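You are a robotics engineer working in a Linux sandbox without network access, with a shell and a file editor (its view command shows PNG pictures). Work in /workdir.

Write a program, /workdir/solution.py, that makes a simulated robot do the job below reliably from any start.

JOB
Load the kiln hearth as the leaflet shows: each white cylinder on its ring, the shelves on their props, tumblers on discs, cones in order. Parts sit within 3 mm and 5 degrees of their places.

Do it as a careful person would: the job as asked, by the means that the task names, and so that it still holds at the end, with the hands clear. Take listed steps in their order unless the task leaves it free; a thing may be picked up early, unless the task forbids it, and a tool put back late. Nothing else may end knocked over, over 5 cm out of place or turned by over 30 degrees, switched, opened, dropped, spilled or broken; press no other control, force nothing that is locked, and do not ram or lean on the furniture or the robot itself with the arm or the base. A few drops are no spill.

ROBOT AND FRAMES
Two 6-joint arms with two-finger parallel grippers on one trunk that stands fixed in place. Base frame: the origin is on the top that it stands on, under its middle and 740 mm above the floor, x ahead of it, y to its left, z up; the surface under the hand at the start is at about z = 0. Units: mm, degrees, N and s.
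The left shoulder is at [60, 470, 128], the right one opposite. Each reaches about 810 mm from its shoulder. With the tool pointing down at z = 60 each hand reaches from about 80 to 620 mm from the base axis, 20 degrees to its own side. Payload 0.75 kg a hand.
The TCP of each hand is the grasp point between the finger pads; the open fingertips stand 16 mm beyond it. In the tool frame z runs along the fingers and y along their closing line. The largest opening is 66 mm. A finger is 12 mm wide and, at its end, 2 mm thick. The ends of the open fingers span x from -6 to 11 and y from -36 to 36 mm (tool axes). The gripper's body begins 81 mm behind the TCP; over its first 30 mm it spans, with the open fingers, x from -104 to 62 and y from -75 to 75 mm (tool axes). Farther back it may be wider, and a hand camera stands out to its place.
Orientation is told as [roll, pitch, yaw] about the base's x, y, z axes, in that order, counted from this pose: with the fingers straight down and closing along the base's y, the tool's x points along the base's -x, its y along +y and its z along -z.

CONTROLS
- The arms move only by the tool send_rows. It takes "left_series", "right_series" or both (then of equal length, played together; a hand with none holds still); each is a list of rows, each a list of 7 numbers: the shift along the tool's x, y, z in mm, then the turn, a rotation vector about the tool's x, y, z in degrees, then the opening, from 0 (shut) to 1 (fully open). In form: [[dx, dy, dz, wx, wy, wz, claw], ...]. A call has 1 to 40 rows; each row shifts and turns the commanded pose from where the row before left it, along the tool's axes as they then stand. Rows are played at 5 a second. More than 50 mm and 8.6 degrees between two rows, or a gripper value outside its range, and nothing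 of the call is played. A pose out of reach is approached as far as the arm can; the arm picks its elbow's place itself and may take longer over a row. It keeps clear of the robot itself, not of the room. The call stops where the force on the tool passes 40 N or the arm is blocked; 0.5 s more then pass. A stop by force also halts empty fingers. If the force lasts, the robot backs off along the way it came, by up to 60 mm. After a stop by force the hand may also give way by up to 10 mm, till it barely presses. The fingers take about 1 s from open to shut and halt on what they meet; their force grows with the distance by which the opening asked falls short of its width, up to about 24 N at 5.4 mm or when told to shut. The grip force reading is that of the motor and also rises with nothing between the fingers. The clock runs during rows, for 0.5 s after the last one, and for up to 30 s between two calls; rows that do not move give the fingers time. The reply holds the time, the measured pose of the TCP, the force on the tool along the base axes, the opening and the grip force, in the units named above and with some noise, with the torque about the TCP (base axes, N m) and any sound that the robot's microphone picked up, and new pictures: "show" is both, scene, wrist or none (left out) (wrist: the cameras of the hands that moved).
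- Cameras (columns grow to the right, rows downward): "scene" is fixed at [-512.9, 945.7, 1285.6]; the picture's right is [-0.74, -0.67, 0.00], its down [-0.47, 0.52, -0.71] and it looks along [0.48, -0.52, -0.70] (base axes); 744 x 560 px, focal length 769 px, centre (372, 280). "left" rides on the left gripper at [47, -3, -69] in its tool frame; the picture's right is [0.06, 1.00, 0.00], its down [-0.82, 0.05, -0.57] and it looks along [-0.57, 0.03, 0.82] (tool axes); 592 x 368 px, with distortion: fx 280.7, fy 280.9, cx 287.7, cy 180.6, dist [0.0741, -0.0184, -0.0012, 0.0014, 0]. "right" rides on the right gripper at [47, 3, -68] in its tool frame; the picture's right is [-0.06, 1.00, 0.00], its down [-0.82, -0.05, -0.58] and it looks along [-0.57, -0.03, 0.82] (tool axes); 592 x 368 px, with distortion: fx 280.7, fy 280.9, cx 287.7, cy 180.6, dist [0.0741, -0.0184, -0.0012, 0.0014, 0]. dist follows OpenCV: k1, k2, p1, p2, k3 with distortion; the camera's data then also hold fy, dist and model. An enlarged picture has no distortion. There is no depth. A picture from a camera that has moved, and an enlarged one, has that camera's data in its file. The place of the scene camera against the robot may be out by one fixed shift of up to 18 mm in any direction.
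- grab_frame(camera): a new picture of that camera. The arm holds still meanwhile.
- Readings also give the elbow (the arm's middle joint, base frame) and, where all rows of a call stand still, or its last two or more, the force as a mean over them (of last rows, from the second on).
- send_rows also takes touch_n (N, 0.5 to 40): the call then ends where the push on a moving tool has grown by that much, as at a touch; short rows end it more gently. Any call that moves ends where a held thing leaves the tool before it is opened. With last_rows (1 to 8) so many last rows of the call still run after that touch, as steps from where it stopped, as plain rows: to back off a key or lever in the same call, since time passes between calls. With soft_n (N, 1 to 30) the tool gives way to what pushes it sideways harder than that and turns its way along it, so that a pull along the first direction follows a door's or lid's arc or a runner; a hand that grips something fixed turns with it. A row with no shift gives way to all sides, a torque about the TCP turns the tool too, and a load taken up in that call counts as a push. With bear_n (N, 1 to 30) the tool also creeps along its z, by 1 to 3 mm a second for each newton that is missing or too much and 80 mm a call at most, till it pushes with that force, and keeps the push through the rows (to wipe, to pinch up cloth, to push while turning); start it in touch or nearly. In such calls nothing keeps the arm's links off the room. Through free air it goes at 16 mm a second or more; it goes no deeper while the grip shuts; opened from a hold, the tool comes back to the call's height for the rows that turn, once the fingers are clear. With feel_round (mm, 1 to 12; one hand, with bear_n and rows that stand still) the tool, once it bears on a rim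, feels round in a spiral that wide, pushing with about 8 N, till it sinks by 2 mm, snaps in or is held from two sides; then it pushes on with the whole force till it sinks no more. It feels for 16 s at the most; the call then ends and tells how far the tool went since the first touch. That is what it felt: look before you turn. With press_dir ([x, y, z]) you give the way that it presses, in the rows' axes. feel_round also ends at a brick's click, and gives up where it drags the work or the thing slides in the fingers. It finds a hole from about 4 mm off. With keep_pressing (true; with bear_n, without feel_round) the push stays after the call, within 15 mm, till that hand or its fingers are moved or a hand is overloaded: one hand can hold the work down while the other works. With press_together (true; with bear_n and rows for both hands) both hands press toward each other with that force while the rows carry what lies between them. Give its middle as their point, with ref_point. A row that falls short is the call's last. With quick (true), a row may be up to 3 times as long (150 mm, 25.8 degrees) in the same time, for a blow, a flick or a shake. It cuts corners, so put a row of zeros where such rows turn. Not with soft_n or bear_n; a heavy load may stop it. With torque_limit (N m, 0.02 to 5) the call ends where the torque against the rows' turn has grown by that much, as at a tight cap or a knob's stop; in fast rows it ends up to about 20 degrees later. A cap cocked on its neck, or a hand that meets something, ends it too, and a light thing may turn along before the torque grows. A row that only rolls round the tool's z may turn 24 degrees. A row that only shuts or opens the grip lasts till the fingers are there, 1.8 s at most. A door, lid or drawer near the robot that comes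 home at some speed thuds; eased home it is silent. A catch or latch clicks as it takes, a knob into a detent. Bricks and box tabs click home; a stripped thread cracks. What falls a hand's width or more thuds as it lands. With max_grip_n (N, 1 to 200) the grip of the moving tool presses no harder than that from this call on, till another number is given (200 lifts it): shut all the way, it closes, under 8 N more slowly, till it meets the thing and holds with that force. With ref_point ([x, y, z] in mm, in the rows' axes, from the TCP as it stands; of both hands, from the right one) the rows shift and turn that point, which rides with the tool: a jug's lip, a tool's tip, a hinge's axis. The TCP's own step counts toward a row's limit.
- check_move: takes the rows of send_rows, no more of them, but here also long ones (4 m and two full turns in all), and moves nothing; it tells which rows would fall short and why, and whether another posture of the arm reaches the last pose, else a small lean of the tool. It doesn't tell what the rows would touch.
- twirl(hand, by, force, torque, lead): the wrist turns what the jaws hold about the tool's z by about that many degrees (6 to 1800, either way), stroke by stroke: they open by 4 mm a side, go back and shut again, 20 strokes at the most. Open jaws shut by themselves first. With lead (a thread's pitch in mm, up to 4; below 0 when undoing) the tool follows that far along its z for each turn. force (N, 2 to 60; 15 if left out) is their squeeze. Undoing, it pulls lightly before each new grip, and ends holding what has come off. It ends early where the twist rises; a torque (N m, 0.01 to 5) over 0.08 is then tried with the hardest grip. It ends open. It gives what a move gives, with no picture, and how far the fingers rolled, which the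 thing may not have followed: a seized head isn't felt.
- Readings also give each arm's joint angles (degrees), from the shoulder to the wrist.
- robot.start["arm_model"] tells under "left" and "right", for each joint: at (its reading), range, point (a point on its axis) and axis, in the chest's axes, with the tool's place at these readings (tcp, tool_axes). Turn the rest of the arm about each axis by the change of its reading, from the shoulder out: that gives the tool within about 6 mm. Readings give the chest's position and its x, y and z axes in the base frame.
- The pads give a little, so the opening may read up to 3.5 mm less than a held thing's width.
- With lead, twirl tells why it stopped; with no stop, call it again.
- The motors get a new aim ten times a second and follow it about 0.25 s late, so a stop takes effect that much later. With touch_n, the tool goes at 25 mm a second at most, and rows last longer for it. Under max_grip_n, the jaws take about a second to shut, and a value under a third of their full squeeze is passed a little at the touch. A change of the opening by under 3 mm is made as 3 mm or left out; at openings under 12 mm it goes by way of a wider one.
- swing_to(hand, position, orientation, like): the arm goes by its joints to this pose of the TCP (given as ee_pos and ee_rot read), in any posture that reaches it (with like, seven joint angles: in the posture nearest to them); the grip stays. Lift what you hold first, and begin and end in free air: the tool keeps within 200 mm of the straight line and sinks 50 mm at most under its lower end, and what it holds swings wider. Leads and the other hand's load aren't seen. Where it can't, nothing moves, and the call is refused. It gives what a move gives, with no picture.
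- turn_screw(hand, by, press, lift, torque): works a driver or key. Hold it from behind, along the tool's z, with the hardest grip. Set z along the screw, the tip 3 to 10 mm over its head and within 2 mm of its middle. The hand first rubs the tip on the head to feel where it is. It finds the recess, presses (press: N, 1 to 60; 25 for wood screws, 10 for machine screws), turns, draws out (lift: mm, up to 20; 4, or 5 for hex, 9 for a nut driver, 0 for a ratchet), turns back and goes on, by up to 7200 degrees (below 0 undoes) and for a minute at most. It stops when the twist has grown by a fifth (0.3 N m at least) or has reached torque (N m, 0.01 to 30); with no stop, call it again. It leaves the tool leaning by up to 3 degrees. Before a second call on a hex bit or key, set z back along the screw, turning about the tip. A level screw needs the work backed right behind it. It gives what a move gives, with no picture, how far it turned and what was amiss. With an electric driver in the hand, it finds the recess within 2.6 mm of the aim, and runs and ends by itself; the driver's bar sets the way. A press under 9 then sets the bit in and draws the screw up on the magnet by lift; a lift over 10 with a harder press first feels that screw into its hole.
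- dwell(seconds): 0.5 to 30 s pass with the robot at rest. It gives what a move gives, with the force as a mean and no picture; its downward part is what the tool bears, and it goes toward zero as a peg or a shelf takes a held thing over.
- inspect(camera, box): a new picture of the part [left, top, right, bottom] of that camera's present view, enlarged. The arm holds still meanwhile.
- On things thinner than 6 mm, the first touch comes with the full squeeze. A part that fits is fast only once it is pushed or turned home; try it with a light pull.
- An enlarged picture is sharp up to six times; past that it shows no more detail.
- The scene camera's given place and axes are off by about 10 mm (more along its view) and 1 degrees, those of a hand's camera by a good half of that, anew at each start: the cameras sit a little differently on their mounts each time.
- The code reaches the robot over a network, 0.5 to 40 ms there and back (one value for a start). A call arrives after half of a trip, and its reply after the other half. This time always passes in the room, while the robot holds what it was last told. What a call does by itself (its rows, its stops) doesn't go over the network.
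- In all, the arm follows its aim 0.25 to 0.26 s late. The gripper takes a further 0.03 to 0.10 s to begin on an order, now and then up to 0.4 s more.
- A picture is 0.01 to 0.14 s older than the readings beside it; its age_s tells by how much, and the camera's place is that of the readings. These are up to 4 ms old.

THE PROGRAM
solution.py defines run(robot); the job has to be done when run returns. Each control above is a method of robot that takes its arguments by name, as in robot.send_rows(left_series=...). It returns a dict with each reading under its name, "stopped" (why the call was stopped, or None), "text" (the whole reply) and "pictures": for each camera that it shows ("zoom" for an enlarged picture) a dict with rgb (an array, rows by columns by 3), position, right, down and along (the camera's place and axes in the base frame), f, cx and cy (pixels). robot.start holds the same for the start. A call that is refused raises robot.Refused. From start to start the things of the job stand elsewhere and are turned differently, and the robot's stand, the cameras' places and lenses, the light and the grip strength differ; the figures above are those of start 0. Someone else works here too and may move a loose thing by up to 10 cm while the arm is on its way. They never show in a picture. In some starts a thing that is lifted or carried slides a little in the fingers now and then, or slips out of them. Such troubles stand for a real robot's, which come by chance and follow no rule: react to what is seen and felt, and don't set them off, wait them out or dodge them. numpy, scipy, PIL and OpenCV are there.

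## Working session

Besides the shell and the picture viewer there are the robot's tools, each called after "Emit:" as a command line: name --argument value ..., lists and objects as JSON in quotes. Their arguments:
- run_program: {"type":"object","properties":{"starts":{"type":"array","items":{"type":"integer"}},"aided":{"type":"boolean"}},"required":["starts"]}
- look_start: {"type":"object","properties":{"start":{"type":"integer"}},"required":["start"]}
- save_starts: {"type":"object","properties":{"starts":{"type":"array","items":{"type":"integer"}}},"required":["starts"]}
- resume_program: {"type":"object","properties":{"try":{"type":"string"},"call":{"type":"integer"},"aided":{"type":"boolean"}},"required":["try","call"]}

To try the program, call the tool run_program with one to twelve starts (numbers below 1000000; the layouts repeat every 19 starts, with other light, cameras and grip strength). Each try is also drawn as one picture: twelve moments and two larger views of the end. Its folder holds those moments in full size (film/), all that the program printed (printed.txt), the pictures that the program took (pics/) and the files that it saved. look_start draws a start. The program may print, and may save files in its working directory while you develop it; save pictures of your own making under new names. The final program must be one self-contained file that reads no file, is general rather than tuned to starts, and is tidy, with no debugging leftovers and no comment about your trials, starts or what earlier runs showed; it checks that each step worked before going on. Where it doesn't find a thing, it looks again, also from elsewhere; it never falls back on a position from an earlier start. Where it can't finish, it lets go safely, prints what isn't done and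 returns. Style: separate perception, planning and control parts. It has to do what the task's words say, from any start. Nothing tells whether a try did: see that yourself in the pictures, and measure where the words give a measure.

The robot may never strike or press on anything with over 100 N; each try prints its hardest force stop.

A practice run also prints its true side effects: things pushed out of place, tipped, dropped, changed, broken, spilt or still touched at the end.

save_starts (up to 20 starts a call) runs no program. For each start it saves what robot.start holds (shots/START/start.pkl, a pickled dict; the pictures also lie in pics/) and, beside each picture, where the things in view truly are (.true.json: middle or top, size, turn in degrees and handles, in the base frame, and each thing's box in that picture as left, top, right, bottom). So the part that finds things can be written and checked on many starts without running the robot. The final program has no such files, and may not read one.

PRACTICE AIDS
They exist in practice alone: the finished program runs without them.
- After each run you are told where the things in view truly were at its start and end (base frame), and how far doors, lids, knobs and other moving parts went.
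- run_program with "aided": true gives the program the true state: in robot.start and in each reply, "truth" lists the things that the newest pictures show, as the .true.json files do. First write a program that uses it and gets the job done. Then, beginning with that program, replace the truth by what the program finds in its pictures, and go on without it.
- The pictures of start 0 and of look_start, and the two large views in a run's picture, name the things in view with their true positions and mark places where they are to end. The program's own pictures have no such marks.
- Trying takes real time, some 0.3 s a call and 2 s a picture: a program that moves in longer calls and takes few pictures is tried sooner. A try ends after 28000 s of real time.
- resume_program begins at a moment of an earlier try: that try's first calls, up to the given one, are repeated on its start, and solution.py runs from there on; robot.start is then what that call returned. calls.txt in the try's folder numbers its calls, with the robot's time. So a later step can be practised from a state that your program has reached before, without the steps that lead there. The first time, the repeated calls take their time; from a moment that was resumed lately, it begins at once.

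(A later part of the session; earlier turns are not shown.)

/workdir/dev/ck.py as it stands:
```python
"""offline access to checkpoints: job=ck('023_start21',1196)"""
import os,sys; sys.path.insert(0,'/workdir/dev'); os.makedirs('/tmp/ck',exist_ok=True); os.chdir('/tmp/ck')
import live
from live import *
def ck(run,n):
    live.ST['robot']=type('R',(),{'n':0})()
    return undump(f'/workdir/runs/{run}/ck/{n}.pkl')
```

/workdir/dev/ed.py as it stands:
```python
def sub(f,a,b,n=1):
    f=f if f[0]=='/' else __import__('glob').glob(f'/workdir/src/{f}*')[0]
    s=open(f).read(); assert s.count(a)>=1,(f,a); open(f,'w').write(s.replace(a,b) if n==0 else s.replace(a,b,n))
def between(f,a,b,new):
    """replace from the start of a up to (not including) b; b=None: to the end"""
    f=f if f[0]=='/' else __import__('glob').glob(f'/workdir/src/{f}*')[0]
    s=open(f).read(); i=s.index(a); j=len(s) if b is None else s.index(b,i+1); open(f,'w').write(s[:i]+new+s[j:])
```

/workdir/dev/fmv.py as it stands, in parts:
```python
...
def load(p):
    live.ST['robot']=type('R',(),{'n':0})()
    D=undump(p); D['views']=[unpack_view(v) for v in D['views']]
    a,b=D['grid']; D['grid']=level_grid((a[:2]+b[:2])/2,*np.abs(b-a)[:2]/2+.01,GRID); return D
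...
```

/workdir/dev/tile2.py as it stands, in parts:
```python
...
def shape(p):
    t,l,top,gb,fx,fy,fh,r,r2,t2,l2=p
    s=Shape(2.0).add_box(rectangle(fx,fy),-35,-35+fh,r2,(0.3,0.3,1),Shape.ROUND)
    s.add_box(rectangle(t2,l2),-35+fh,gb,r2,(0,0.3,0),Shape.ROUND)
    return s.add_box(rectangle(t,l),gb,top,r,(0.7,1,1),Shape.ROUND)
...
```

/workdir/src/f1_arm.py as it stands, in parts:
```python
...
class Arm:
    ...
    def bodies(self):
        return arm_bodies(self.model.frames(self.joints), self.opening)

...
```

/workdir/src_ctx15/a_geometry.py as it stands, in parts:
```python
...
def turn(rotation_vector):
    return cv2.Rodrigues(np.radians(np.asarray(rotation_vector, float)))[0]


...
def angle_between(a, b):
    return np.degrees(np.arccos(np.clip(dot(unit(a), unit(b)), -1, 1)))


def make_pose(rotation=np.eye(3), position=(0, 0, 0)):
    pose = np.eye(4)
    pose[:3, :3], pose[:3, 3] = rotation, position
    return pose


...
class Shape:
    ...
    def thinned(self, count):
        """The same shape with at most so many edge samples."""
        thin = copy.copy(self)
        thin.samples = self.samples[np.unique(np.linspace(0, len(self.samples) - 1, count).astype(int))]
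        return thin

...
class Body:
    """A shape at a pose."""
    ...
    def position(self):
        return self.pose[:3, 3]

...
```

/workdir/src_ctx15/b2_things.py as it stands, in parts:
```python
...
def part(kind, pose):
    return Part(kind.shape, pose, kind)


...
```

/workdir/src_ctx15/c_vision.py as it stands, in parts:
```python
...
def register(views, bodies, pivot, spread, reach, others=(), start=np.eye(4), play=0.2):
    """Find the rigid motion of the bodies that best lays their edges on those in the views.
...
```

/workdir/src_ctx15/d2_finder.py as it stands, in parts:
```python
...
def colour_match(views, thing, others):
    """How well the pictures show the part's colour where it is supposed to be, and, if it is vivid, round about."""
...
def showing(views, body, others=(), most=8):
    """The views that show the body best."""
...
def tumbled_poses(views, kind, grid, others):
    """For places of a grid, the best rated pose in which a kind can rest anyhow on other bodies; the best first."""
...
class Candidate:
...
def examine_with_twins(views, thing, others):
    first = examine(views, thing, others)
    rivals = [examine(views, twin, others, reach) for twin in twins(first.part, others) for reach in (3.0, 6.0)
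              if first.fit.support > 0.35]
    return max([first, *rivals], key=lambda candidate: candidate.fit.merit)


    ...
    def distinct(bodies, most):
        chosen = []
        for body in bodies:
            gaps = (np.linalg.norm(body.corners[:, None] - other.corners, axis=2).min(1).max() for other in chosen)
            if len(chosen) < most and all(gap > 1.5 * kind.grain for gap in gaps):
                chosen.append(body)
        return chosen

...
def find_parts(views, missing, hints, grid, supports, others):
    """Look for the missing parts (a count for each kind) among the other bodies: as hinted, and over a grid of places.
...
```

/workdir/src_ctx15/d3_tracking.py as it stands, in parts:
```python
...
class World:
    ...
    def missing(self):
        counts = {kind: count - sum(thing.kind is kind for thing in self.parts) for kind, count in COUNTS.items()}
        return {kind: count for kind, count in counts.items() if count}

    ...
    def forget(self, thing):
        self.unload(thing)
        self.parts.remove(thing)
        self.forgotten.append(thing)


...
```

```bash
cd /workdir; cat src/d2_finder.py; ls runs/045_start213/fm; cat dev/fmv.py dev/u5.py
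```

```text
# ======================================================================================================
# Perception: finding the fixtures and the parts
# ======================================================================================================

WORKTOP = (np.array([340.0, 0.0]), 390.0, 760.0)   # the middle and the half sizes of the area to search
GRID = 3.0
WARM = unit([1.0, -1.0])   # how the light from the boards tints what lies in the shade
SEARCH_ORDER = [[SHELF, DISC, GREEN, BLUE, *CONES, TILE], [WIDE, MEDIUM, NARROW, PROP], [PLAQUE]]


def balance_colours(views):
    """Take the commonest colour on the table, in the views of one camera, as its neutral grey."""
    grid = level_grid(*WORKTOP, 12)
    tints = np.vstack([view.tints(grid[view.sees(grid)]) + view.neutral for view in views])
    tints = tints[np.isfinite(tints[:, 0])]
    neutral = np.median(tints, 0)
    for width in (0.15, 0.08, 0.05, 0.05):
        neutral = np.average(tints, 0, np.exp(-(np.linalg.norm(tints - neutral, axis=1) / width) ** 4) + 1e-9)
    for view in views:
        view.neutral = neutral
    return neutral


def likeness(tints, kind):
    """How well colours match a kind's, from 0 to 1; the light may make it paler, and the shade warmer."""
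    miss, spread = tints - kind.tint, 0.08 + kind.mottle
    miss = miss - np.clip(miss @ WARM, 0, 0.1 * kind.vivid)[:, None] * WARM
    paler = miss @ unit(kind.tint)
    square = (dot(miss, miss) - paler ** 2) / spread ** 2 + (paler / (spread + 0.25 * np.linalg.norm(kind.tint))) ** 2
    return np.nan_to_num(np.exp(-0.5 * square), nan=0.1 if kind.vivid else 0.7)


def colour_match(views, thing, others):
    """How well the pictures show the part's colour where it is supposed to be, and, if it is vivid, round about."""
    solid = thing.shape.solids[-1]
    points = transform(thing.pose, solid.centre + 0.7 * (solid.surface[::3] - solid.centre))
    within, round_about = [], []
    for view in views:
        within += list(likeness(view.tints(points[view.sees(points, others)]), thing.kind))
        if thing.kind.vivid:
            halo = (points[::2, None] + polygon(12, 4) @ view.pose[:3, :2].T).reshape(-1, 3)
            halo = halo[view.contains(halo) & ~thing.hides(2 * halo - view.eye, view.eye, 3.0)]
            round_about += list(likeness(view.tints(halo), thing.kind))
    return np.mean(within or 0.0), np.mean(round_about or 0.0)


def showing(views, body, others=(), most=8):
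    """The views that show the body best."""
    points = transform(body.pose, body.shape.thinned(24).samples[:, :3])
    near = [view for view in views if view.contains(points).any()]
    worth = np.array([view.sees(points, others).mean() * (view.focal / np.linalg.norm(view.eye - body.position)) ** 0.5
                      for view in near])
    return [near[index] for index in np.argsort(-worth)[:most] if worth[index] > 0]


class Scan:
    """A shape's turns, tried at a patch of places in some views, and the evidence for each."""

    def __init__(self, shape, poses, places, step, views, coverage=1.0):
        middle = places.mean(0)
        self.shape, self.step, self.views, self.weights = shape, step, views, (coverage + 0.7) ** -0.8
        self.poses, self.offsets = shifted(poses, middle), places - middle
        self.ratings = np.zeros((len(poses), len(places)))


def run_scans(views, scans):
    for view in views:
        for scan in scans:
            if view in scan.views:
                scan.ratings += scan.weights * rate_poses(view, scan.shape, scan.poses, scan.offsets, scan.step)
        for cell in [cell for cell in view.charts if cell == "powers" or cell < 4]:
            del view.charts[cell]


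def patches(places, size):
    """The places' indices, grouped by their level and by squares of the size."""
    keys = np.floor(places / [size, size, 1]) @ [1, 1e3, 1e6]
    return [np.flatnonzero(keys == key) for key in np.unique(keys)]


def best_poses(scans, count, apart):
    """The best rated poses of the scans that lie apart from each other."""
    if not scans:
        return []
    poses = np.concatenate([shifted(scan.poses[scan.ratings.argmax(0)], scan.offsets) for scan in scans])
    ratings = np.concatenate([scan.ratings.max(0) for scan in scans])
    return [poses[column] for _, column in best_ratings(ratings[None], poses[:, :3, 3], count, apart)]


def find_fixtures(views, wanted, hearth):
    """The level poses of large things, each given as its shape and the middle of the area where it may be."""
    poses = np.array([flat_pose(0, 0, 0, yaw) for yaw in np.arange(-12, 13, 3)])
    scans = []
    for shape, middle in wanted:
        grid, thin = level_grid(middle, 140, 220, 8.0), shape.thinned(180)
        near = showing(views, Body(shape, flat_pose(*middle)), most=24)
        scans.append([Scan(thin, poses, grid[patch], 8.0, near) for patch in patches(grid, 150)])
    run_scans(views, sum(scans, []))
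    found = []
    for (shape, _), own in zip(wanted, scans):
        trials = [Body(shape, pose) for pose in best_poses(own, 4, 14)]
        fits = [register(showing(views, body, most=20), [body], body.position, (15, 15, 1, 0.2, 0.2, 3), 9, [hearth],
                         play=0.7) for body in trials]
        fit, body = max(zip(fits, trials), key=lambda pair: pair[0].merit)
        pose = fit.shift @ body.pose
        found.append((Body(shape, flat_pose(*pose[:2, 3], 0, yaw_of(pose))), fit))
    return found


def resting_places(grid, supports):
    """The points of a level grid, raised to the top of what lies there; both levels near an edge."""
    places, covered = [], np.zeros(len(grid), bool)
    tops = [(transform(body.pose, solid.corners)[:, 2].max(), body, solid) for body in supports
            for solid in body.shape.solids if np.ptp(solid.corners, axis=0)[:2].min() > 28]
    for top, body, solid in sorted(tops, key=lambda entry: -entry[0]):
        inside = transform(inverse(body.pose), grid)
        inside[:, 2] = solid.centre[2]
        planes = solid.planes[np.abs(solid.planes[:, 2]) < 0.5]
        depth = (inside @ planes[:, :3].T + planes[:, 3]).max(1)
        places.append(grid[~covered & (depth < 5)] + Z * round(top))
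        covered |= depth < -5
    return np.vstack([*places, grid[~covered]])


def busy(views, places):
    """Which places have unexplained edges near them in most views, unlike the bare table."""
    votes, seen = np.zeros(len(places)), np.zeros(len(places))
    for view in views:
        inside = np.flatnonzero(view.contains(places))
        if len(inside):
            pixels, depth = view.project(places[inside])
            edged = ((view.tensor[::2, ::2, 0] + view.tensor[::2, ::2, 2] * 1.0) * TENSOR_UNIT > FAINT_EDGE ** 2)
            free = cv2.distanceTransform(~edged | view.blanked[::2, ::2], cv2.DIST_L2, 3)
            columns, rows = (pixels / 2).astype(int).T
            votes[inside] += 2 * free[rows, columns] * depth / view.focal < 30
            seen[inside] += 1
    return votes > 0.6 * seen


def shows_colour(views, sights, kind, points):
    """At which points a kind's colour shows in a good share of the views that have a sight of them."""
    votes, seen = np.zeros(len(points)), np.zeros(len(points))
    for view, sight in zip(views, sights):
        inside = np.flatnonzero(sight & view.contains(points))
        votes[inside] += likeness(view.tints(points[inside]), kind) > 0.2
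        seen[inside] += 1
    return votes > 0.3 * seen


def rest_scans(views, kind, down, places, sights):
    """Scans for a kind lying with one direction down, at those places where its colour shows."""
    rest = kind.resting(down, 0, 0, 0, 0)
    extent = np.ptp(transform(rest, kind.shape.corners), axis=0)
    step = 2 * GRID if np.sort(extent)[1] > 40 else GRID
    stride = min(20, np.degrees(3 * step / extent[:2].max()))
    poses = np.array([kind.resting(down, 0, 0, 0, yaw) for yaw in kind.yaws(down, stride)])
    keep = np.all(np.round(places[:, :2] / GRID) % round(step / GRID) == 0, axis=1)
    places, sights = places[keep], sights[:, keep]
    if kind is SHELF and down is kind.rests[0]:
        racked = places[:, 2] == BOARD_TOP
        places, sights = places[racked] + Z * (SLAT_TOP - BOARD_TOP), sights[:, racked]
    likely = shows_colour(views, sights, kind, places + rest[:3, 3])
    places, sights, thin = places[likely], sights[:, likely], kind.shape.thinned(100)
    scans = []
    for patch in patches(places, 100):
        if kind is SHELF:
            near = showing(views, Body(thin, shifted(rest, places[patch].mean(0))))
            scans.append(Scan(thin, poses, places[patch], step, near))
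            continue
        shares = sights[:, patch].mean(1)
        chosen = [index for index in np.argsort(-shares) if shares[index] > 0.15]
        chosen = chosen[:np.searchsorted(np.cumsum(shares[chosen]), 4.5) + 1]
        scans.append(Scan(thin, poses, places[patch], step, [views[index] for index in chosen],
                          sights[chosen][:, patch].sum(0)))
    return scans


def resting_heights(kind, ground, places):
    """How high a part's centre of mass lies over places (columns) in its tumbles (rows); NaN where it would topple."""
    slack, heights = 0.3 * kind.grain, np.zeros((len(kind.tumbles), len(places)), np.float32)
    narrow, wide = ground.widened(-slack), ground.widened(1.5 * slack)
    origins = ground.indices(places)[:, None] - ground.indices(300 * X)
    for row, points in zip(heights, kind.undersides):
        cells = origins + ground.indices(points + 300 * X)
        row[:] = (narrow.take(cells, mode="clip") - points[:, 2]).max(1)
        touching = row[:, None] + points[:, 2] - wide.take(cells, mode="clip") < 0.7 * kind.grain
        row[~(touching @ (points[:, :2] @ polygon(1, 8).T > -slack)).all(1)] = np.nan
    return heights


def tumbled_poses(views, kind, grid, others):
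    """For places of a grid, the best rated pose in which a kind can rest anyhow on other bodies; the best first."""
    ground, step, levels = HeightMap(others), GRID * round(0.65 * kind.grain / GRID), np.arange(4, 220, 8)
    grid = grid[np.all(np.round(grid[:, :2]) % step == 0, axis=1)]
    grid = grid[busy(views, grid + np.outer(ground.height(grid) + 10, Z))]
    above = levels - ground.height(grid)[:, None]
    likely = (above > -4) & (above < kind.shape.bounds[1])
    points = (grid[:, None] + np.outer(levels, Z))[likely]
    likely[likely] = shows_colour(views, (view.open_to(points, ()) for view in views), kind, points)
    grid, likely, thin = grid[likely.any(1)], likely[likely.any(1)], kind.shape.thinned(60)
    poses, best = np.zeros((len(grid), 4, 4)), np.zeros(len(grid))
    for patch in patches(grid, 170):
        heights, middle = resting_heights(kind, ground, grid[patch]), grid[patch].mean(0)
        heights[~likely[patch, np.nan_to_num(heights // 8).astype(int).clip(0, len(levels) - 1)]] = np.nan
        ratings = np.zeros_like(heights)
        for view in showing(views, Body(thin, make_pose(position=middle + 30 * Z)), most=10):
            ratings += rate_poses(view, thin, shifted(kind.tumbles, middle), grid[patch] - middle, step, heights)
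            view.charts.pop("powers", None)
        rows, best[patch] = ratings.argmax(0), ratings.max(0)
        poses[patch] = shifted(kind.tumbles[rows], grid[patch] + np.outer(heights[rows, np.arange(len(rows))], Z))
    return poses[np.argsort(-best)[:(best > 0).sum()]]


@dataclass
class Candidate:
    part: Part
    fit: Fit
    likeness: float   # of the colour within its outline
    blending: float   # the same round about it: high among the folds of a cloth of its colour

    @property
    def colour(self):
        return self.likeness - self.blending

    @property
    def credible(self):
        return self.fit.support > 0.45 and self.colour > 0.35 and self.fit.evidence > 25

    @property
    def plain(self):
        return self.credible and self.fit.support > 0.66


def examine(views, thing, others, reach=6.0, play=0.6):
    """Fit a part to the views: as it would lie on a level, or leaning if that fits clearly better."""
    views = showing(views, thing, others)

    def fit_from(start, sink, lean):
        return register(views, [thing], thing.position, (8, 8, sink, lean, lean, 12), reach, others, start, play)

    fit = fit_from(np.eye(4), 1.5, 0.8)
    if fit.support > 0.17 and thing.kind is not SHELF:
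        leaning = fit_from(fit.shift, 5, 10)
        if leaning.merit > fit.merit + 0.05 * fit.evidence:
            level = motion(twist_between(np.eye(4), leaning.shift, thing.position) * [1, 1, 0, 0, 0, 1], thing.position)
            fit = max(fit, fit_from(level, 1.5, 0.8), key=lambda f: f.merit)
            fit = leaning if leaning.merit > fit.merit + 0.05 * fit.evidence else fit
    found = part(thing.kind, fit.shift @ thing.pose)
    return Candidate(found, fit, *colour_match(views, found, others))


def examine_with_twins(views, thing, others):
    first = examine(views, thing, others)
    rivals = [examine(views, twin, others, reach) for twin in twins(first.part, others) for reach in (3.0, 6.0)
              if first.fit.support > 0.35]
    return max([first, *rivals], key=lambda candidate: candidate.fit.merit)


def overlap(a, b, depth=4.0):
    """Whether two bodies reach into each other, or a part has sunk into a fixture."""
    if not isinstance(b, Part):
        return b.distance(a.position[None])[0] < -2 or b.distance(a.corners).min() < -8
    if np.linalg.norm(a.position - b.position) > a.shape.bounds[1] + b.shape.bounds[1] + 20:
        return False
    if {a.kind, b.kind} - {*CONES} == {PLAQUE} and abs(a.position[2] - b.position[2]) > 22:   # a cone in its socket
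        return False
    inner = [np.vstack([transform(body.pose, s.centre + (s.surface - s.centre) * share)
                        for s in body.shape.solids for share in (1.0, 0.5, 0.0)]) for body in (a, b)]
    thin = min(np.ptp(s.corners, axis=0).min() for body in (a, b) for s in body.shape.solids)
    return min(a.distance(inner[1]).min(), b.distance(inner[0]).min()) < -min(depth, 0.4 * thin)


def blends_in(views, thing, others):
    within, round_about = colour_match(showing(views, thing, others), thing, others)
    return round_about > max(0.2, 0.45 * within)


def ranked_candidates(views, kind, scans, count, others):
    """Examine a kind's best rated poses till so many are plainly there or the tries are used up."""
    candidates = []
    for pose in best_poses(scans, 100, 12):
        plain = [candidate.part for candidate in candidates if candidate.plain]
        if len(plain) >= count or len(candidates) >= 2 * count + 3:
            break
        guess, known = part(kind, pose), [*others, *plain]
        if not any(overlap(guess, body, 9.0) for body in plain) and not blends_in(views, guess, known):
            candidates.append(examine_with_twins(views, guess, known))
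    return candidates


def tumbled_candidates(views, kind, grid, count, others):
    """Fit a kind roughly from many different ways of leaning or lying on other bodies, and examine the best."""
    def distinct(bodies, most):
        chosen = []
        for body in bodies:
            gaps = (np.linalg.norm(body.corners[:, None] - other.corners, axis=2).min(1).max() for other in chosen)
            if len(chosen) < most and all(gap > 1.5 * kind.grain for gap in gaps):
                chosen.append(body)
        return chosen

    merits, thin = {}, kind.shape.thinned(80)
    for guess in distinct([Body(thin, pose) for pose in tumbled_poses(views, kind, grid, others)[:1500]], 80):
        fit = register(showing(views, guess), [guess], guess.position, (8, 8, 8, 10, 10, 12), 0.8 * kind.grain, others,
                       play=0.8)
        merits[part(kind, fit.shift @ guess.pose)] = fit.merit
    return [examine_with_twins(views, guess, others)
            for guess in distinct(sorted(merits, key=merits.get, reverse=True), count + 4)]


def best_explanation(views, candidates, missing, others):
    """The credible candidates that explain the most without reaching into each other."""
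    chosen = []
    for candidate in sorted(candidates, key=lambda c: -c.fit.merit * c.colour):
        kind, known = candidate.part.kind, [*others, *(c.part for c in chosen)]
        if candidate.fit.support > 0.3 and sum(c.part.kind is kind for c in chosen) < missing[kind]:
            if not any(overlap(candidate.part, body) for body in [GROUND, *known]):
                if not candidate.plain:
                    candidate = examine(views, candidate.part, known, 3.0)
                if candidate.credible:
                    chosen.append(candidate)
    return chosen


def find_parts(views, missing, hints, grid, supports, others):
    """Look for the missing parts (a count for each kind) among the other bodies: as hinted, and over a grid of places.

    What is plainly seen in its usual way of lying is accepted first, which narrows the search for the rest.
    """
    def at_rest(kinds, rank):
        free = np.all([c.part.distance(places + 4 * Z) > 3 for c in found] + [places[:, 2] >= 0], axis=0)
        scans = {kind: rest_scans(views, kind, down, places[free], sights[:, free])
                 for kind in kinds for down in (kind.rests + kind.leans)[rank:rank + 1]}
        run_scans(views, sum(scans.values(), []))
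        return [c for kind in scans for c in ranked_candidates(views, kind, scans[kind], lacking[kind], known)]

    def tumbled(kinds):
        return [c for kind in kinds for c in tumbled_candidates(views, kind, grid, lacking[kind], known)]

    blank_edges(views, others, (), 2.5)
    places = resting_places(grid, supports)
    places = places[np.min([body.distance(places + 4 * Z) for body in others if body not in supports], axis=0) > 0]
    places = places[busy(views, places + 10 * Z)]
    tall = [body for body in others if body.shape is LEAFLET]
    sights = np.array([view.open_to(places + 20 * Z, tall) for view in views])
    found, doubtful, lacking, known = [], [examine(views, hint, others) for hint in hints], dict(missing), list(others)
    ranks = max(len(kind.rests + kind.leans) for kind in missing)
    for rank, group in itertools.product(range(ranks + 1), SEARCH_ORDER):
        kinds = [kind for kind in group if lacking.get(kind)]
        if kinds:
            fresh = at_rest(kinds, rank) if rank < ranks else tumbled(kinds)
            chosen = best_explanation(views, doubtful + fresh, lacking, known)
            doubtful = [candidate for candidate in chosen if not candidate.plain]
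            for candidate in chosen:
                if candidate.plain:
                    blank_edges(views, [candidate.part], known, 2.5)
                    found.append(candidate)
                    known.append(candidate.part)
                    lacking[candidate.part.kind] -= 1
    return found + doubtful


def find_clutter(views, known, table):
    """Bodies for whatever else lies on the table: the space that is coloured, not grey, in every view of it."""
    step, levels = 10.0, (12, 28, 44, 60, 76)
    grid = level_grid(*WORKTOP, step)
    grid = grid[table.distance(grid - 20 * Z) < -9]
    points = np.vstack([grid + Z * level for level in levels])
    points = points[np.min([body.distance(points) for body in known], axis=0) > 10]
    votes, seen = np.zeros(len(points)), np.zeros(len(points))
    for view in views:
        explained = np.zeros(view.size[::-1], np.uint8)
        for corners in (transform(body.pose, solid.corners) for body in known for solid in body.shape.solids):
            pixels, depth = view.project(corners)
            if depth.min() > 10:
                cv2.fillConvexPoly(explained, cv2.convexHull(pixels.astype(np.int32)), 1)
        explained = cv2.dilate(explained, np.ones((9, 9), np.uint8))
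        inside = np.flatnonzero(view.open_to(points, ()))
        pixels = view.project(points[inside])[0]
        on_table = table.distance(view.on_level(pixels, -20)) < 0
        coloured = np.linalg.norm(np.nan_to_num(view.tints(points[inside])), axis=1) > 0.3
        counts = ~explained[tuple(pixels.astype(int).T[::-1])].astype(bool) & (on_table | ~coloured)
        votes[inside] += coloured & counts
        seen[inside] += counts
    points = points[(votes >= 2) & (votes > 0.85 * seen)]
    if len(points) < 2:
        return []
    groups = fcluster(linkage(points), 1.7 * step, "distance")
    cell = block((-step, -step, -16), (step, step, 12)).corners
    heaps = [points[groups == group] for group in np.unique(groups)]
    return [Body(solids_shape(Solid((heap[:, None] + cell).reshape(-1, 3))), np.eye(4))
            for heap in heaps if len(heap) >= 12 and heap[:, 2].min() <= levels[1]]
1002_find.pkl
1253_find.pkl
1328_find.pkl
1353_find.pkl
1448_find.pkl
773_find.pkl
868_find.pkl
907_find.pkl
"""view crops of a find dump: fmv.py path x y z half"""
from ck import *
def load(p):
    live.ST['robot']=type('R',(),{'n':0})()
    D=undump(p); D['views']=[unpack_view(v) for v in D['views']]
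    a,b=D['grid']; D['grid']=level_grid((a[:2]+b[:2])/2,*np.abs(b-a)[:2]/2+.01,GRID); return D
def crops(V,P,half,bodies=(),others=(),n=8,size=330):
    out=[]
    V=[v for v in V if v.contains(P[None],10)[0]]
    V=sorted(V,key=lambda v:-(v.sees(P[None]+[[0,0,0]])[0]+.2)*v.focal/np.linalg.norm(v.eye-P))[:n]
    for v in V:
        u,d=v.project(P); r=half*v.focal/d; k=size/(2*r)
        im=draw(v,list(bodies),others,k=k)
        c=(u+.5)*k; im=cv2.getRectSubPix(im,(size,size),(float(c[0]),float(c[1]))); out.append(im)
    return out
def save(out,cols=4,name='m'):
    while len(out)%cols: out.append(np.zeros_like(out[0]))
    cv2.imwrite(f'/workdir/pics/{name}.png',np.vstack([np.hstack(out[i:i+cols]) for i in range(0,len(out),cols)]))
if __name__=='__main__':
    D=load(sys.argv[1]); save(crops(D['views'],np.array([*map(float,sys.argv[2:5])]),float(sys.argv[5])))
from u3 import *
from u3 import CASES
for p,P,kind in CASES:
    D=load(p); w=D['world']; t=time.time()
    found=find_parts(D['views'],w.missing,w.hints,D['grid'],w.supports,w.bodies(*w.clutter))
    print(p[-28:],f'{time.time()-t:.0f}s',[(c.part.kind.name,c.part.position.round(),f'{c.fit.support:.2f}/{c.fit.evidence:.0f}') for c in found])
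```

```bash
cd /workdir; python dev/fmv.py /workdir/runs/045_start213/fm/1253_find.pkl 430 102 49 170; cp pics/m.png pics/m1.png; python dev/fmv.py /workdir/runs/045_start213/fm/868_find.pkl 430 102 49 170; python - <<'EOF'
import cv2,numpy as np
cv2.imwrite('/workdir/pics/m.png',np.vstack([cv2.imread('/workdir/pics/m1.png'),cv2.imread('/workdir/pics/m.png')]))
EOF
```

```text
(no output)
```

View /workdir/pics/m.png

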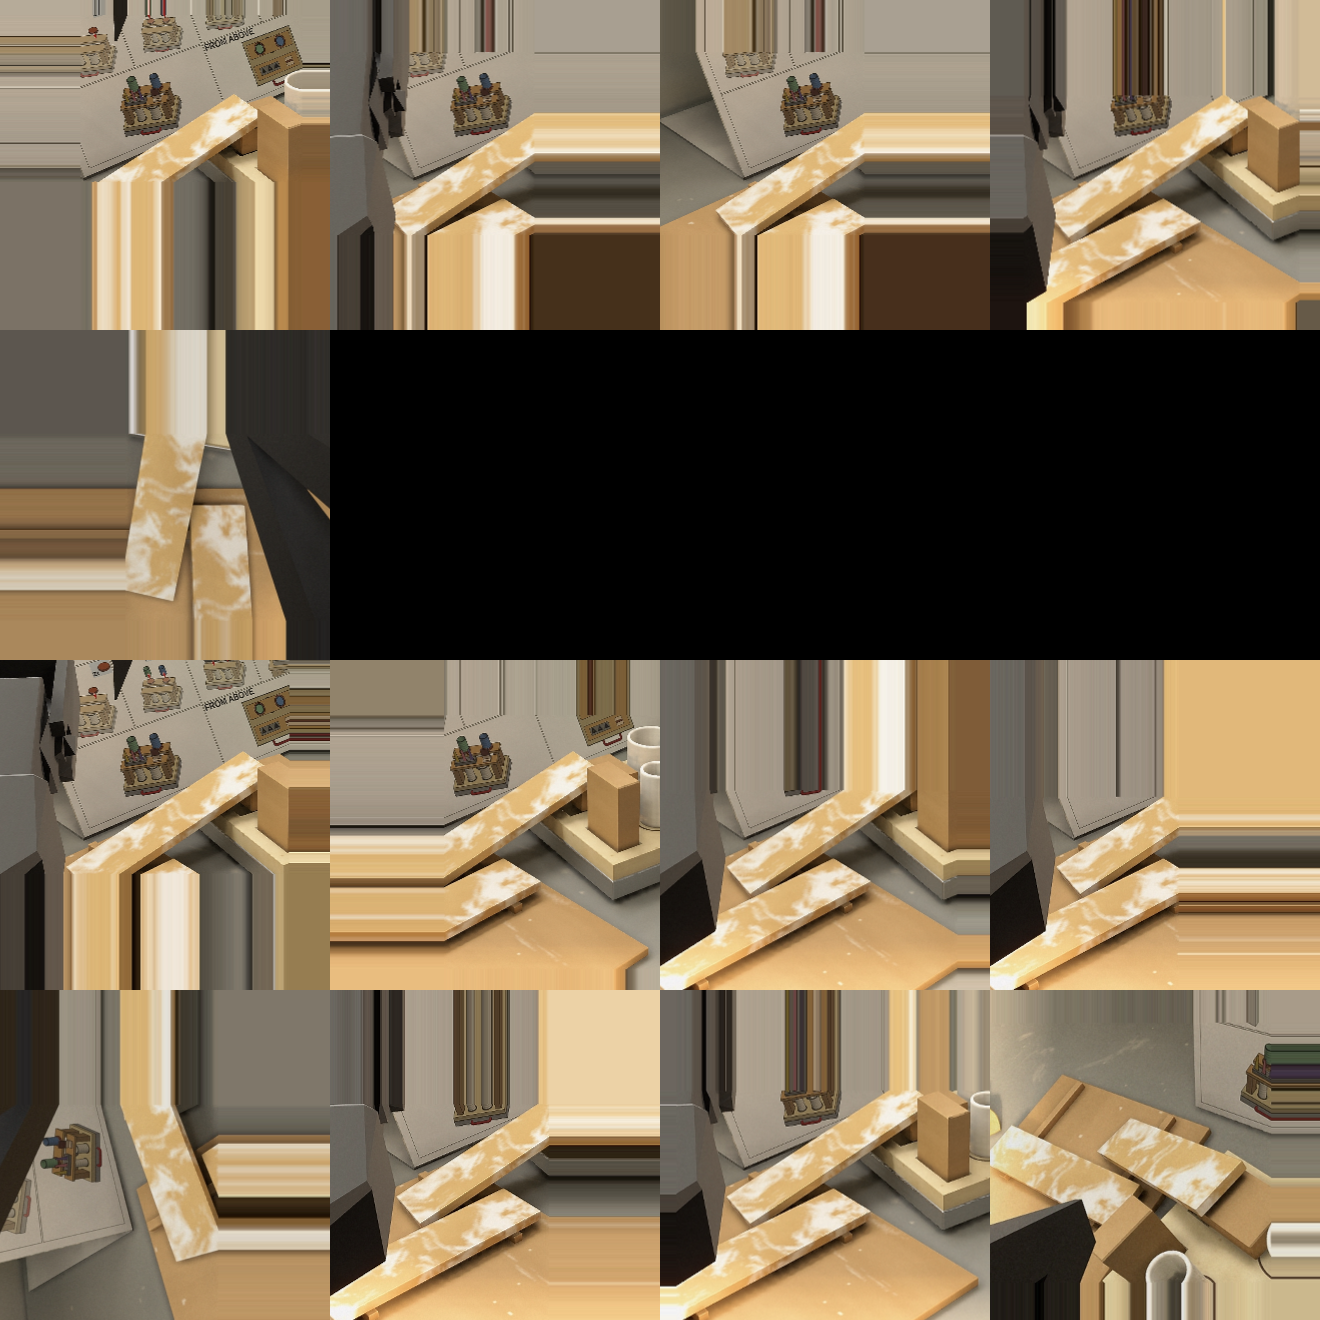

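```bash
cd /workdir; cat > dev/v1.py <<'EOF'
from fmv import *
for n in sys.argv[1:]:
    p=f'/workdir/runs/045_start213/fm/{n}_find.pkl'
    D=load(p); w=D['world']; t=time.time(); V=D['views']
    known=w.bodies(*w.clutter)
    print(n,w.missing.values(),[k.name for k in w.missing])
    found=find_parts(V,w.missing,w.hints,D['grid'],w.supports,known)
    print(f'{time.time()-t:.0f}s',[(c.part.kind.name,c.part.position.round(),round(angle_between(c.part.pose[:3,2],Z)),f'{c.fit.support:.2f}/{c.fit.evidence:.0f}') for c in found])
    pose=make_pose(turn(Z*-10)@turn(X*-18),(430,102,49))
    th=part(SHELF,pose); VV=showing(V,th,known)
    f=register(VV,[th],th.position,(8,8,8,10,10,12),8,known,play=.6); f=register(VV,[th],th.position,(8,8,8,10,10,12),3,known,f.shift,play=.6)
    print('  truth fit',(f.shift@pose)[:3,3],f'{f.support:.2f}/{f.evidence:.0f}', colour_match(VV,part(SHELF,f.shift@pose),known))
EOF
cd dev; python v1.py 773 868 1253 1353; sed -n 118,290p ../src/c_vision.py
```

```text
773 dict_values([1]) ['shelf']
17s []
  truth fit [429.64  99.85  47.52] 0.59/222 (np.float64(0.7485438143341425), np.float64(0.0))
868 dict_values([1]) ['shelf']
85s [('shelf', array([479.,  29.,  42.]), 34, '0.61/491')]
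  truth fit [429.21  96.66  48.06] 0.79/707 (np.float64(0.7341307366205241), np.float64(0.0))
1253 dict_values([1]) ['shelf']
18s [('shelf', array([420.,  40.,  70.]), 18, '0.51/426')]
  truth fit [430.12 104.32  49.66] 0.86/727 (np.float64(0.7583338063934278), np.float64(0.0))
1353 dict_values([1]) ['shelf']
18s [('shelf', array([421.,  55.,  67.]), 18, '0.50/442')]
  truth fit [429.7  104.58  49.97] 0.81/755 (np.float64(0.7426532082192538), np.float64(0.0))
@dataclass
class Edges:
    """Edge samples in the base frame."""
    points: np.ndarray
    tangents: np.ndarray
    bright: np.ndarray
    splits: np.ndarray
    weights: np.ndarray


def visible_edges(view, bodies, others=(), shift=np.eye(4)):
    """The edge samples of the bodies, moved by the shift, that the view shows; those seen end on count less."""
    moved = [Body(body.shape, shift @ body.pose) for body in bodies]
    found = []
    for body in moved:
        eye = transform(inverse(body.pose), view.eye)
        points, *directions, weights = body.shape.edges_seen_from(eye)
        weights = weights * np.minimum(1.6 * np.linalg.norm(cross(directions[0], unit(eye - points)), axis=1), 1)
        keep = (weights > 0) & view.contains(transform(body.pose, points))
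        if len(body.shape.solids) > 1 and keep.any():
            lifted = points[keep] + 0.5 * unit(eye - points[keep])
            keep[keep] = ~np.any([solid.blocks(lifted, eye, -0.8) for solid in body.shape.solids], axis=0)
        if keep.any():
            keep[keep] = view.sees(transform(body.pose, points[keep]), [*others, *(b for b in moved if b is not body)])
        found.append([transform(body.pose, points[keep]), *(d[keep] @ body.pose[:3, :3].T for d in directions),
                      weights[keep]])
    return Edges(*(np.concatenate(column) for column in zip(*found)))


def blank_edges(views, bodies, others, width):
    """Blank the edges of known bodies in some views, lest they be taken for those of another part."""
    for view, body in itertools.product(views, bodies):
        edges = visible_edges(view, [body], [other for other in [*bodies, *others] if other is not body])
        if len(edges.points):
            ends = edges.points[:, None] + edges.tangents[:, None] * [[-0.55], [0.55]] * body.shape.spacing
            pixels, depth = view.project(ends)
            stroke = int(max(4.0, (width + edges.splits.any()) * view.focal / depth.mean()))
            cv2.polylines(view.blanked, list(np.round(8 * pixels).astype(np.int32)), False, 1, stroke, shift=3)
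            view.charts.clear()


def match_edges(view, edges, shift, reach):
    """For each sample: the pixels to the likeliest edge within the reach (mm), how sure that is, and its weight."""
    points, rotation = transform(shift, edges.points), shift[:3, :3]
    pixels, normals, gain = view.edge_normals(points, edges.tangents @ rotation.T)
    spread = np.clip(0.5 * reach * np.linalg.norm(gain, axis=1), 1.0, 30.0)[:, None]
    span = int(2 * spread.max()) + 2
    offsets = np.arange(-span, span + 1.0)
    rows = pixels[:, None] + offsets[:, None] * normals[:, None]
    splits = dot(gain, edges.splits @ rotation.T)[:, None]
    if splits.any():
        pair = sum(view.edge_strength(rows + side * (splits * normals)[:, None], normals) for side in (1, -1))
        strength = pair / (1 + np.exp(-0.5 * splits ** 2))
    else:
        strength = view.edge_strength(rows, normals)
    brighter = np.sign(dot(gain, edges.bright @ rotation.T))[:, None]
    before, middle, after = strength[:, :-2], strength[:, 1:-1], strength[:, 2:]
    peaks = (middle > before) & (middle >= after) & (np.abs(offsets[1:-1]) < 2 * spread + 1)
    grey = sample(view.grey, rows).astype(float)
    free = sample(view.blanked, rows) == 0
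    peaks &= (brighter * (grey[:, 2:] - grey[:, :-2]) >= 0) & free[:, 1:-1]
    rating = peaks * middle ** 0.7 * np.exp(-0.5 * (offsets[1:-1] / spread) ** 2)
    best = np.arange(len(points)), rating.argmax(1)
    curve = np.minimum(before[best] - 2 * middle[best] + after[best], -1e-9)
    distance = offsets[1:-1][best[1]] + np.clip(0.5 * (before[best] - after[best]) / curve, -0.5, 0.5)
    sure = peaks[best] * middle[best] ** 2 / (middle[best] ** 2 + FAINT_EDGE ** 2)
    return points, gain, distance, sure, spread[:, 0], edges.weights * free[:, span]


@dataclass
class Fit:
    """The motion that brings models onto the pictures, and how well the pictures bear it out."""
    shift: np.ndarray
    pivot: np.ndarray
    information: np.ndarray
    evidence: float   # the weight of the edge samples that were found in the pictures
    expected: float   # the weight of those that should show

    @property
    def support(self):
        return self.evidence / max(self.expected, 1e-6)

    @property
    def merit(self):
        """The evidence for the models, less that against them."""
        return self.evidence - 0.35 * self.expected


def register(views, bodies, pivot, spread, reach, others=(), start=np.eye(4), play=0.2):
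    """Find the rigid motion of the bodies that best lays their edges on those in the views.

    The spread says how far the motion may be expected to go: six standard deviations or their covariance.
    The play says by how many mm the views and the models may disagree.
    """
    spread = np.asarray(spread, float)
    prior = np.diag(spread ** -2.0) if spread.ndim == 1 else np.linalg.inv(spread)
    twist = twist_between(np.eye(4), start, pivot)
    reaches = [reach * 0.6 ** i for i in range(12) if reach * 0.6 ** i > 3 * play] + [3 * play, 2.5 * play]
    for stage, reach in enumerate(reaches):
        shift = motion(twist, pivot)
        if stage in (0, len(reaches) // 2):
            seen = [(view, visible_edges(view, bodies, others, shift)) for view in views]
            seen, seen_at = [(view, edges) for view, edges in seen if len(edges.points)], inverse(shift)
        if not seen:
            return Fit(start, pivot, np.zeros((6, 6)), 0.0, 0.0)
        matches = [match_edges(view, edges, shift @ seen_at, reach) for view, edges in seen]
        points, gain, distance, sure, width, weights = (np.concatenate(column) for column in zip(*matches))
        jacobian = np.hstack([gain, np.radians(cross(points - pivot - twist[:3], gain))])
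        noise = np.maximum(EDGE_ERROR, play * np.linalg.norm(gain, axis=1))
        step = np.zeros(6)
        for narrowing in (1.5, 0.8, 0.6, 0.5):
            miss = (distance - jacobian @ step) / np.maximum(narrowing * width, 0.7)
            trust = weights * sure / (1 + miss ** 2) ** 2 / noise ** 2
            information = jacobian.T @ (jacobian * trust[:, None])
            step = np.linalg.solve(information + prior, jacobian.T @ (trust * distance) - prior @ twist)
        twist = np.concatenate([twist[:3] + step[:3], turn_vector(turn(step[3:]) @ turn(twist[3:]))])
    agree = weights * sure * np.exp(-0.5 * ((distance - jacobian @ step) / (1.2 * noise)) ** 2)
    return Fit(motion(twist, pivot), pivot, information, agree.sum(), weights.sum())


DIRECTIONS = 12


def edge_chart(view, cell):
    """Per edge direction and cell of pixels: how far the picture speaks for (+) or against (-) an edge there."""
    if "powers" not in view.charts:
        angles = np.arange(DIRECTIONS) * np.pi / DIRECTIONS
        mixes = np.column_stack([8 * np.cos(angles) ** 2 - 7, 8 * np.sin(2 * angles), 8 * np.sin(angles) ** 2 - 7])
        view.charts["powers"] = [cv2.transform(view.tensor, mix[None]) * (view.blanked == 0) for mix in mixes]
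    if cell not in view.charts:
        layers = []
        for power in view.charts["powers"]:
            power = cv2.dilate(power, np.ones((cell, cell), np.uint8), anchor=(0, 0))[::cell, ::cell]
            power = np.maximum(power, 0) * TENSOR_UNIT
            layer = power / (power + FAINT_EDGE ** 2)
            layer = np.maximum(layer, 0.6 * cv2.dilate(layer, np.ones((3, 3), np.uint8)))
            layers.append(layer - 0.6 * cv2.blur(layer, (11, 11)) - 0.2)
        chart = np.array(layers)
        chart *= 100 * cv2.resize(view.clear, chart.shape[:0:-1], interpolation=cv2.INTER_AREA)
        view.charts[cell] = np.pad(np.round(chart).astype(np.int8), ((0, 0), (1, 1), (1, 1)))
    return view.charts[cell]


def rate_poses(view, shape, poses, offsets, step, lifts=0.0):
    """The evidence in one view for the shape at each pose (rows) moved by each offset (columns).

    Each of these may also be raised by a lift of its own; those whose lift is NaN are left out.
    """
    rotations, positions = poses[:, :3, :3], poses[:, :3, 3]
    ratings, depth = np.zeros((len(poses), len(offsets)), np.float32), view.project(positions.mean(0))[1]
    if depth < 40:
        return ratings
    cell = int(np.clip(round(step * view.focal / depth), 2, 24))
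    chart = edge_chart(view, cell)
    eyes = np.einsum("kji,kj->ki", rotations, view.eye - positions)
    points, tangents, _, _, weights = shape.edges_seen_from(eyes)
    strongest = np.argsort(-weights, axis=1, kind="stable")[:, :int((weights > 0).sum(1).max())]
    weights = np.take_along_axis(weights, strongest, 1).astype(np.float32)
    points = np.take_along_axis(points, strongest[..., None], 1) @ rotations.transpose(0, 2, 1) + positions[:, None]
    normals = view.edge_normals(points, tangents[strongest] @ rotations.transpose(0, 2, 1))[1]
    layers = np.round(np.arctan2(normals[..., 1], normals[..., 0]) / np.pi * DIRECTIONS).astype(np.int32) % DIRECTIONS
    local, moves, up = ((v @ view.pose[:3, :3]).astype(np.float32) for v in (points - view.eye, offsets, Z))
    origin = ((view.centre + 0.5) / cell + 1).astype(np.float32)
    _, height, width = chart.shape
    for index, lift in enumerate(np.broadcast_to(np.float32(lifts), ratings.shape)):
        tried = np.flatnonzero(~np.isnan(lift))
        x, y, z = local[index].T[:, None] + (moves[tried] + lift[tried, None] * up).T[..., None]
        scale = np.float32(view.focal / cell) / np.maximum(z, 10)
        column = (x * scale + origin[0]).clip(0, width - 1).astype(np.int32)
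        row = (y * scale + origin[1]).clip(0, height - 1).astype(np.int32)
        found = chart.ravel().take((layers[index] * height + row) * width + column)
        ratings[index, tried] = found.astype(np.float32) @ weights[index] / 100
    return ratings
```

```bash
cd /workdir/dev; python - <<'EOF'
from ed import *
sub('d2','''    merits, thin = {}, kind.shape.thinned(80)
    for guess in distinct([Body(thin, pose) for pose in tumbled_poses(views, kind, grid, others)[:1500]], 80):
        fit = register(showing(views, guess), [guess], guess.position, (8, 8, 8, 10, 10, 12), 0.8 * kind.grain, others,
                       play=0.8)
        merits[part(kind, fit.shift @ guess.pose)] = fit.merit
    return [examine_with_twins(views, guess, others)
            for guess in distinct(sorted(merits, key=merits.get, reverse=True), count + 4)]
''','''    def best_fitted(poses, most):
        for guess in distinct([Body(thin, pose) for pose in poses], 80):
            fit = register(showing(views, guess), [guess], guess.position, (8, 8, 8, 10, 10, 12), 0.8 * kind.grain,
                           others, play=0.8)
            merits[part(kind, fit.shift @ guess.pose)] = fit.merit
        return distinct(sorted(merits, key=merits.get, reverse=True), most)

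    merits, thin, extent = {}, kind.shape.thinned(80), np.ptp(kind.shape.corners, axis=0)
    steps = np.arange(1.55 * kind.grain, 0.5 * extent.max(), 1.55 * kind.grain)
    slides = [make_pose(position=step * np.eye(3)[extent.argmax()]) for step in (*steps, *-steps)]
    leaders = best_fitted(tumbled_poses(views, kind, grid, others)[:1500], count + 4)
    leaders = best_fitted([guess.pose @ slide for guess in leaders for slide in slides], count + 4)   # long edges mislead
    return [examine_with_twins(views, guess, others) for guess in leaders]
''')
sub('d2','''    if fit.support > 0.17 and thing.kind is not SHELF:
''','''    if fit.support > 0.17 and (thing.kind is not SHELF or abs(thing.pose[2, 2]) < 0.9999):
''')
EOF
python v1.py 773 868 1253 1328 1353; python u5.py
```

```text
773 dict_values([1]) ['shelf']
20s [('shelf', array([517.,  45.,  47.]), 108, '0.45/162')]
  truth fit [429.64  99.85  47.52] 0.59/222 (np.float64(0.7485438143341425), np.float64(0.0))
868 dict_values([1]) ['shelf']
92s [('shelf', array([399., 110.,  75.]), 99, '0.53/445')]
  truth fit [429.21  96.66  48.06] 0.79/707 (np.float64(0.7341307366205241), np.float64(0.0))
1253 dict_values([1]) ['shelf']
23s [('shelf', array([423.,  63.,  64.]), 18, '0.56/435')]
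  truth fit [430.12 104.32  49.66] 0.86/727 (np.float64(0.7583338063934278), np.float64(0.0))
1328 dict_values([1]) ['shelf']
85s [('shelf', array([423.,  60.,  64.]), 18, '0.57/507')]
  truth fit [430.56 104.25  49.55] 0.88/722 (np.float64(0.7438328809727136), np.float64(0.0))
1353 dict_values([1]) ['shelf']
24s [('shelf', array([421.,  55.,  67.]), 18, '0.50/442')]
  truth fit [429.7  104.58  49.97] 0.81/755 (np.float64(0.7426532082192538), np.float64(0.0))
038_start210/fm/634_find.pkl 21s [('shelf', array([469.,  21.,  31.]), '0.83/612')]
038_start213/fm/713_find.pkl 22s [('shelf', array([464., 114.,  27.]), '0.90/817')]
038_start215/fm/717_find.pkl 23s [('shelf', array([414., 231.,  79.]), '0.84/593')]
kdir/data/fm161/304_find.pkl 22s [('prop', array([327., 101.,  33.]), '0.58/356')]
```

```bash
cd /workdir; cat > dev/v2.py <<'EOF'
from fmv import *
for n in sys.argv[1:]:
    p=f'/workdir/runs/045_start213/fm/{n}_find.pkl'
    D=load(p); w=D['world']; t=time.time(); V=D['views']
    for th in list(w.loose):
        if th.kind in (SHELF,PROP) and th.position[0]>400: w.forget(th)
    known=w.bodies(*w.clutter)
    print(n,w.missing.values(),[k.name for k in w.missing])
    found=find_parts(V,w.missing,w.hints,D['grid'],w.supports,known)
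    print(f'{time.time()-t:.0f}s',[(c.part.kind.name,c.part.position.round(),round(angle_between(c.part.pose[:3,2],Z)),f'{c.fit.support:.2f}/{c.fit.evidence:.0f}') for c in found])
EOF
cd dev; python v2.py 907 1253 & python v2.py 1353 1002; wait
```

```text
907 dict_values([1, 1, 1]) ['wide cylinder', 'prop', 'shelf']
40s [('wide cylinder', array([ 398., -100.,   70.]), 0, '0.85/427'), ('shelf', array([429.,  92.,  49.]), 19, '0.93/293')]
1253 dict_values([1, 1]) ['prop', 'shelf']
45s [('shelf', array([429., 104.,  47.]), 21, '0.65/536'), ('prop', array([340., 156.,  62.]), 100, '0.51/261')]
1353 dict_values([1, 1]) ['prop', 'shelf']
44s [('shelf', array([430., 105.,  50.]), 18, '0.83/823')]
1002 dict_values([1, 1]) ['prop', 'shelf']
147s [('shelf', array([428.,  93.,  50.]), 19, '0.87/926')]
```

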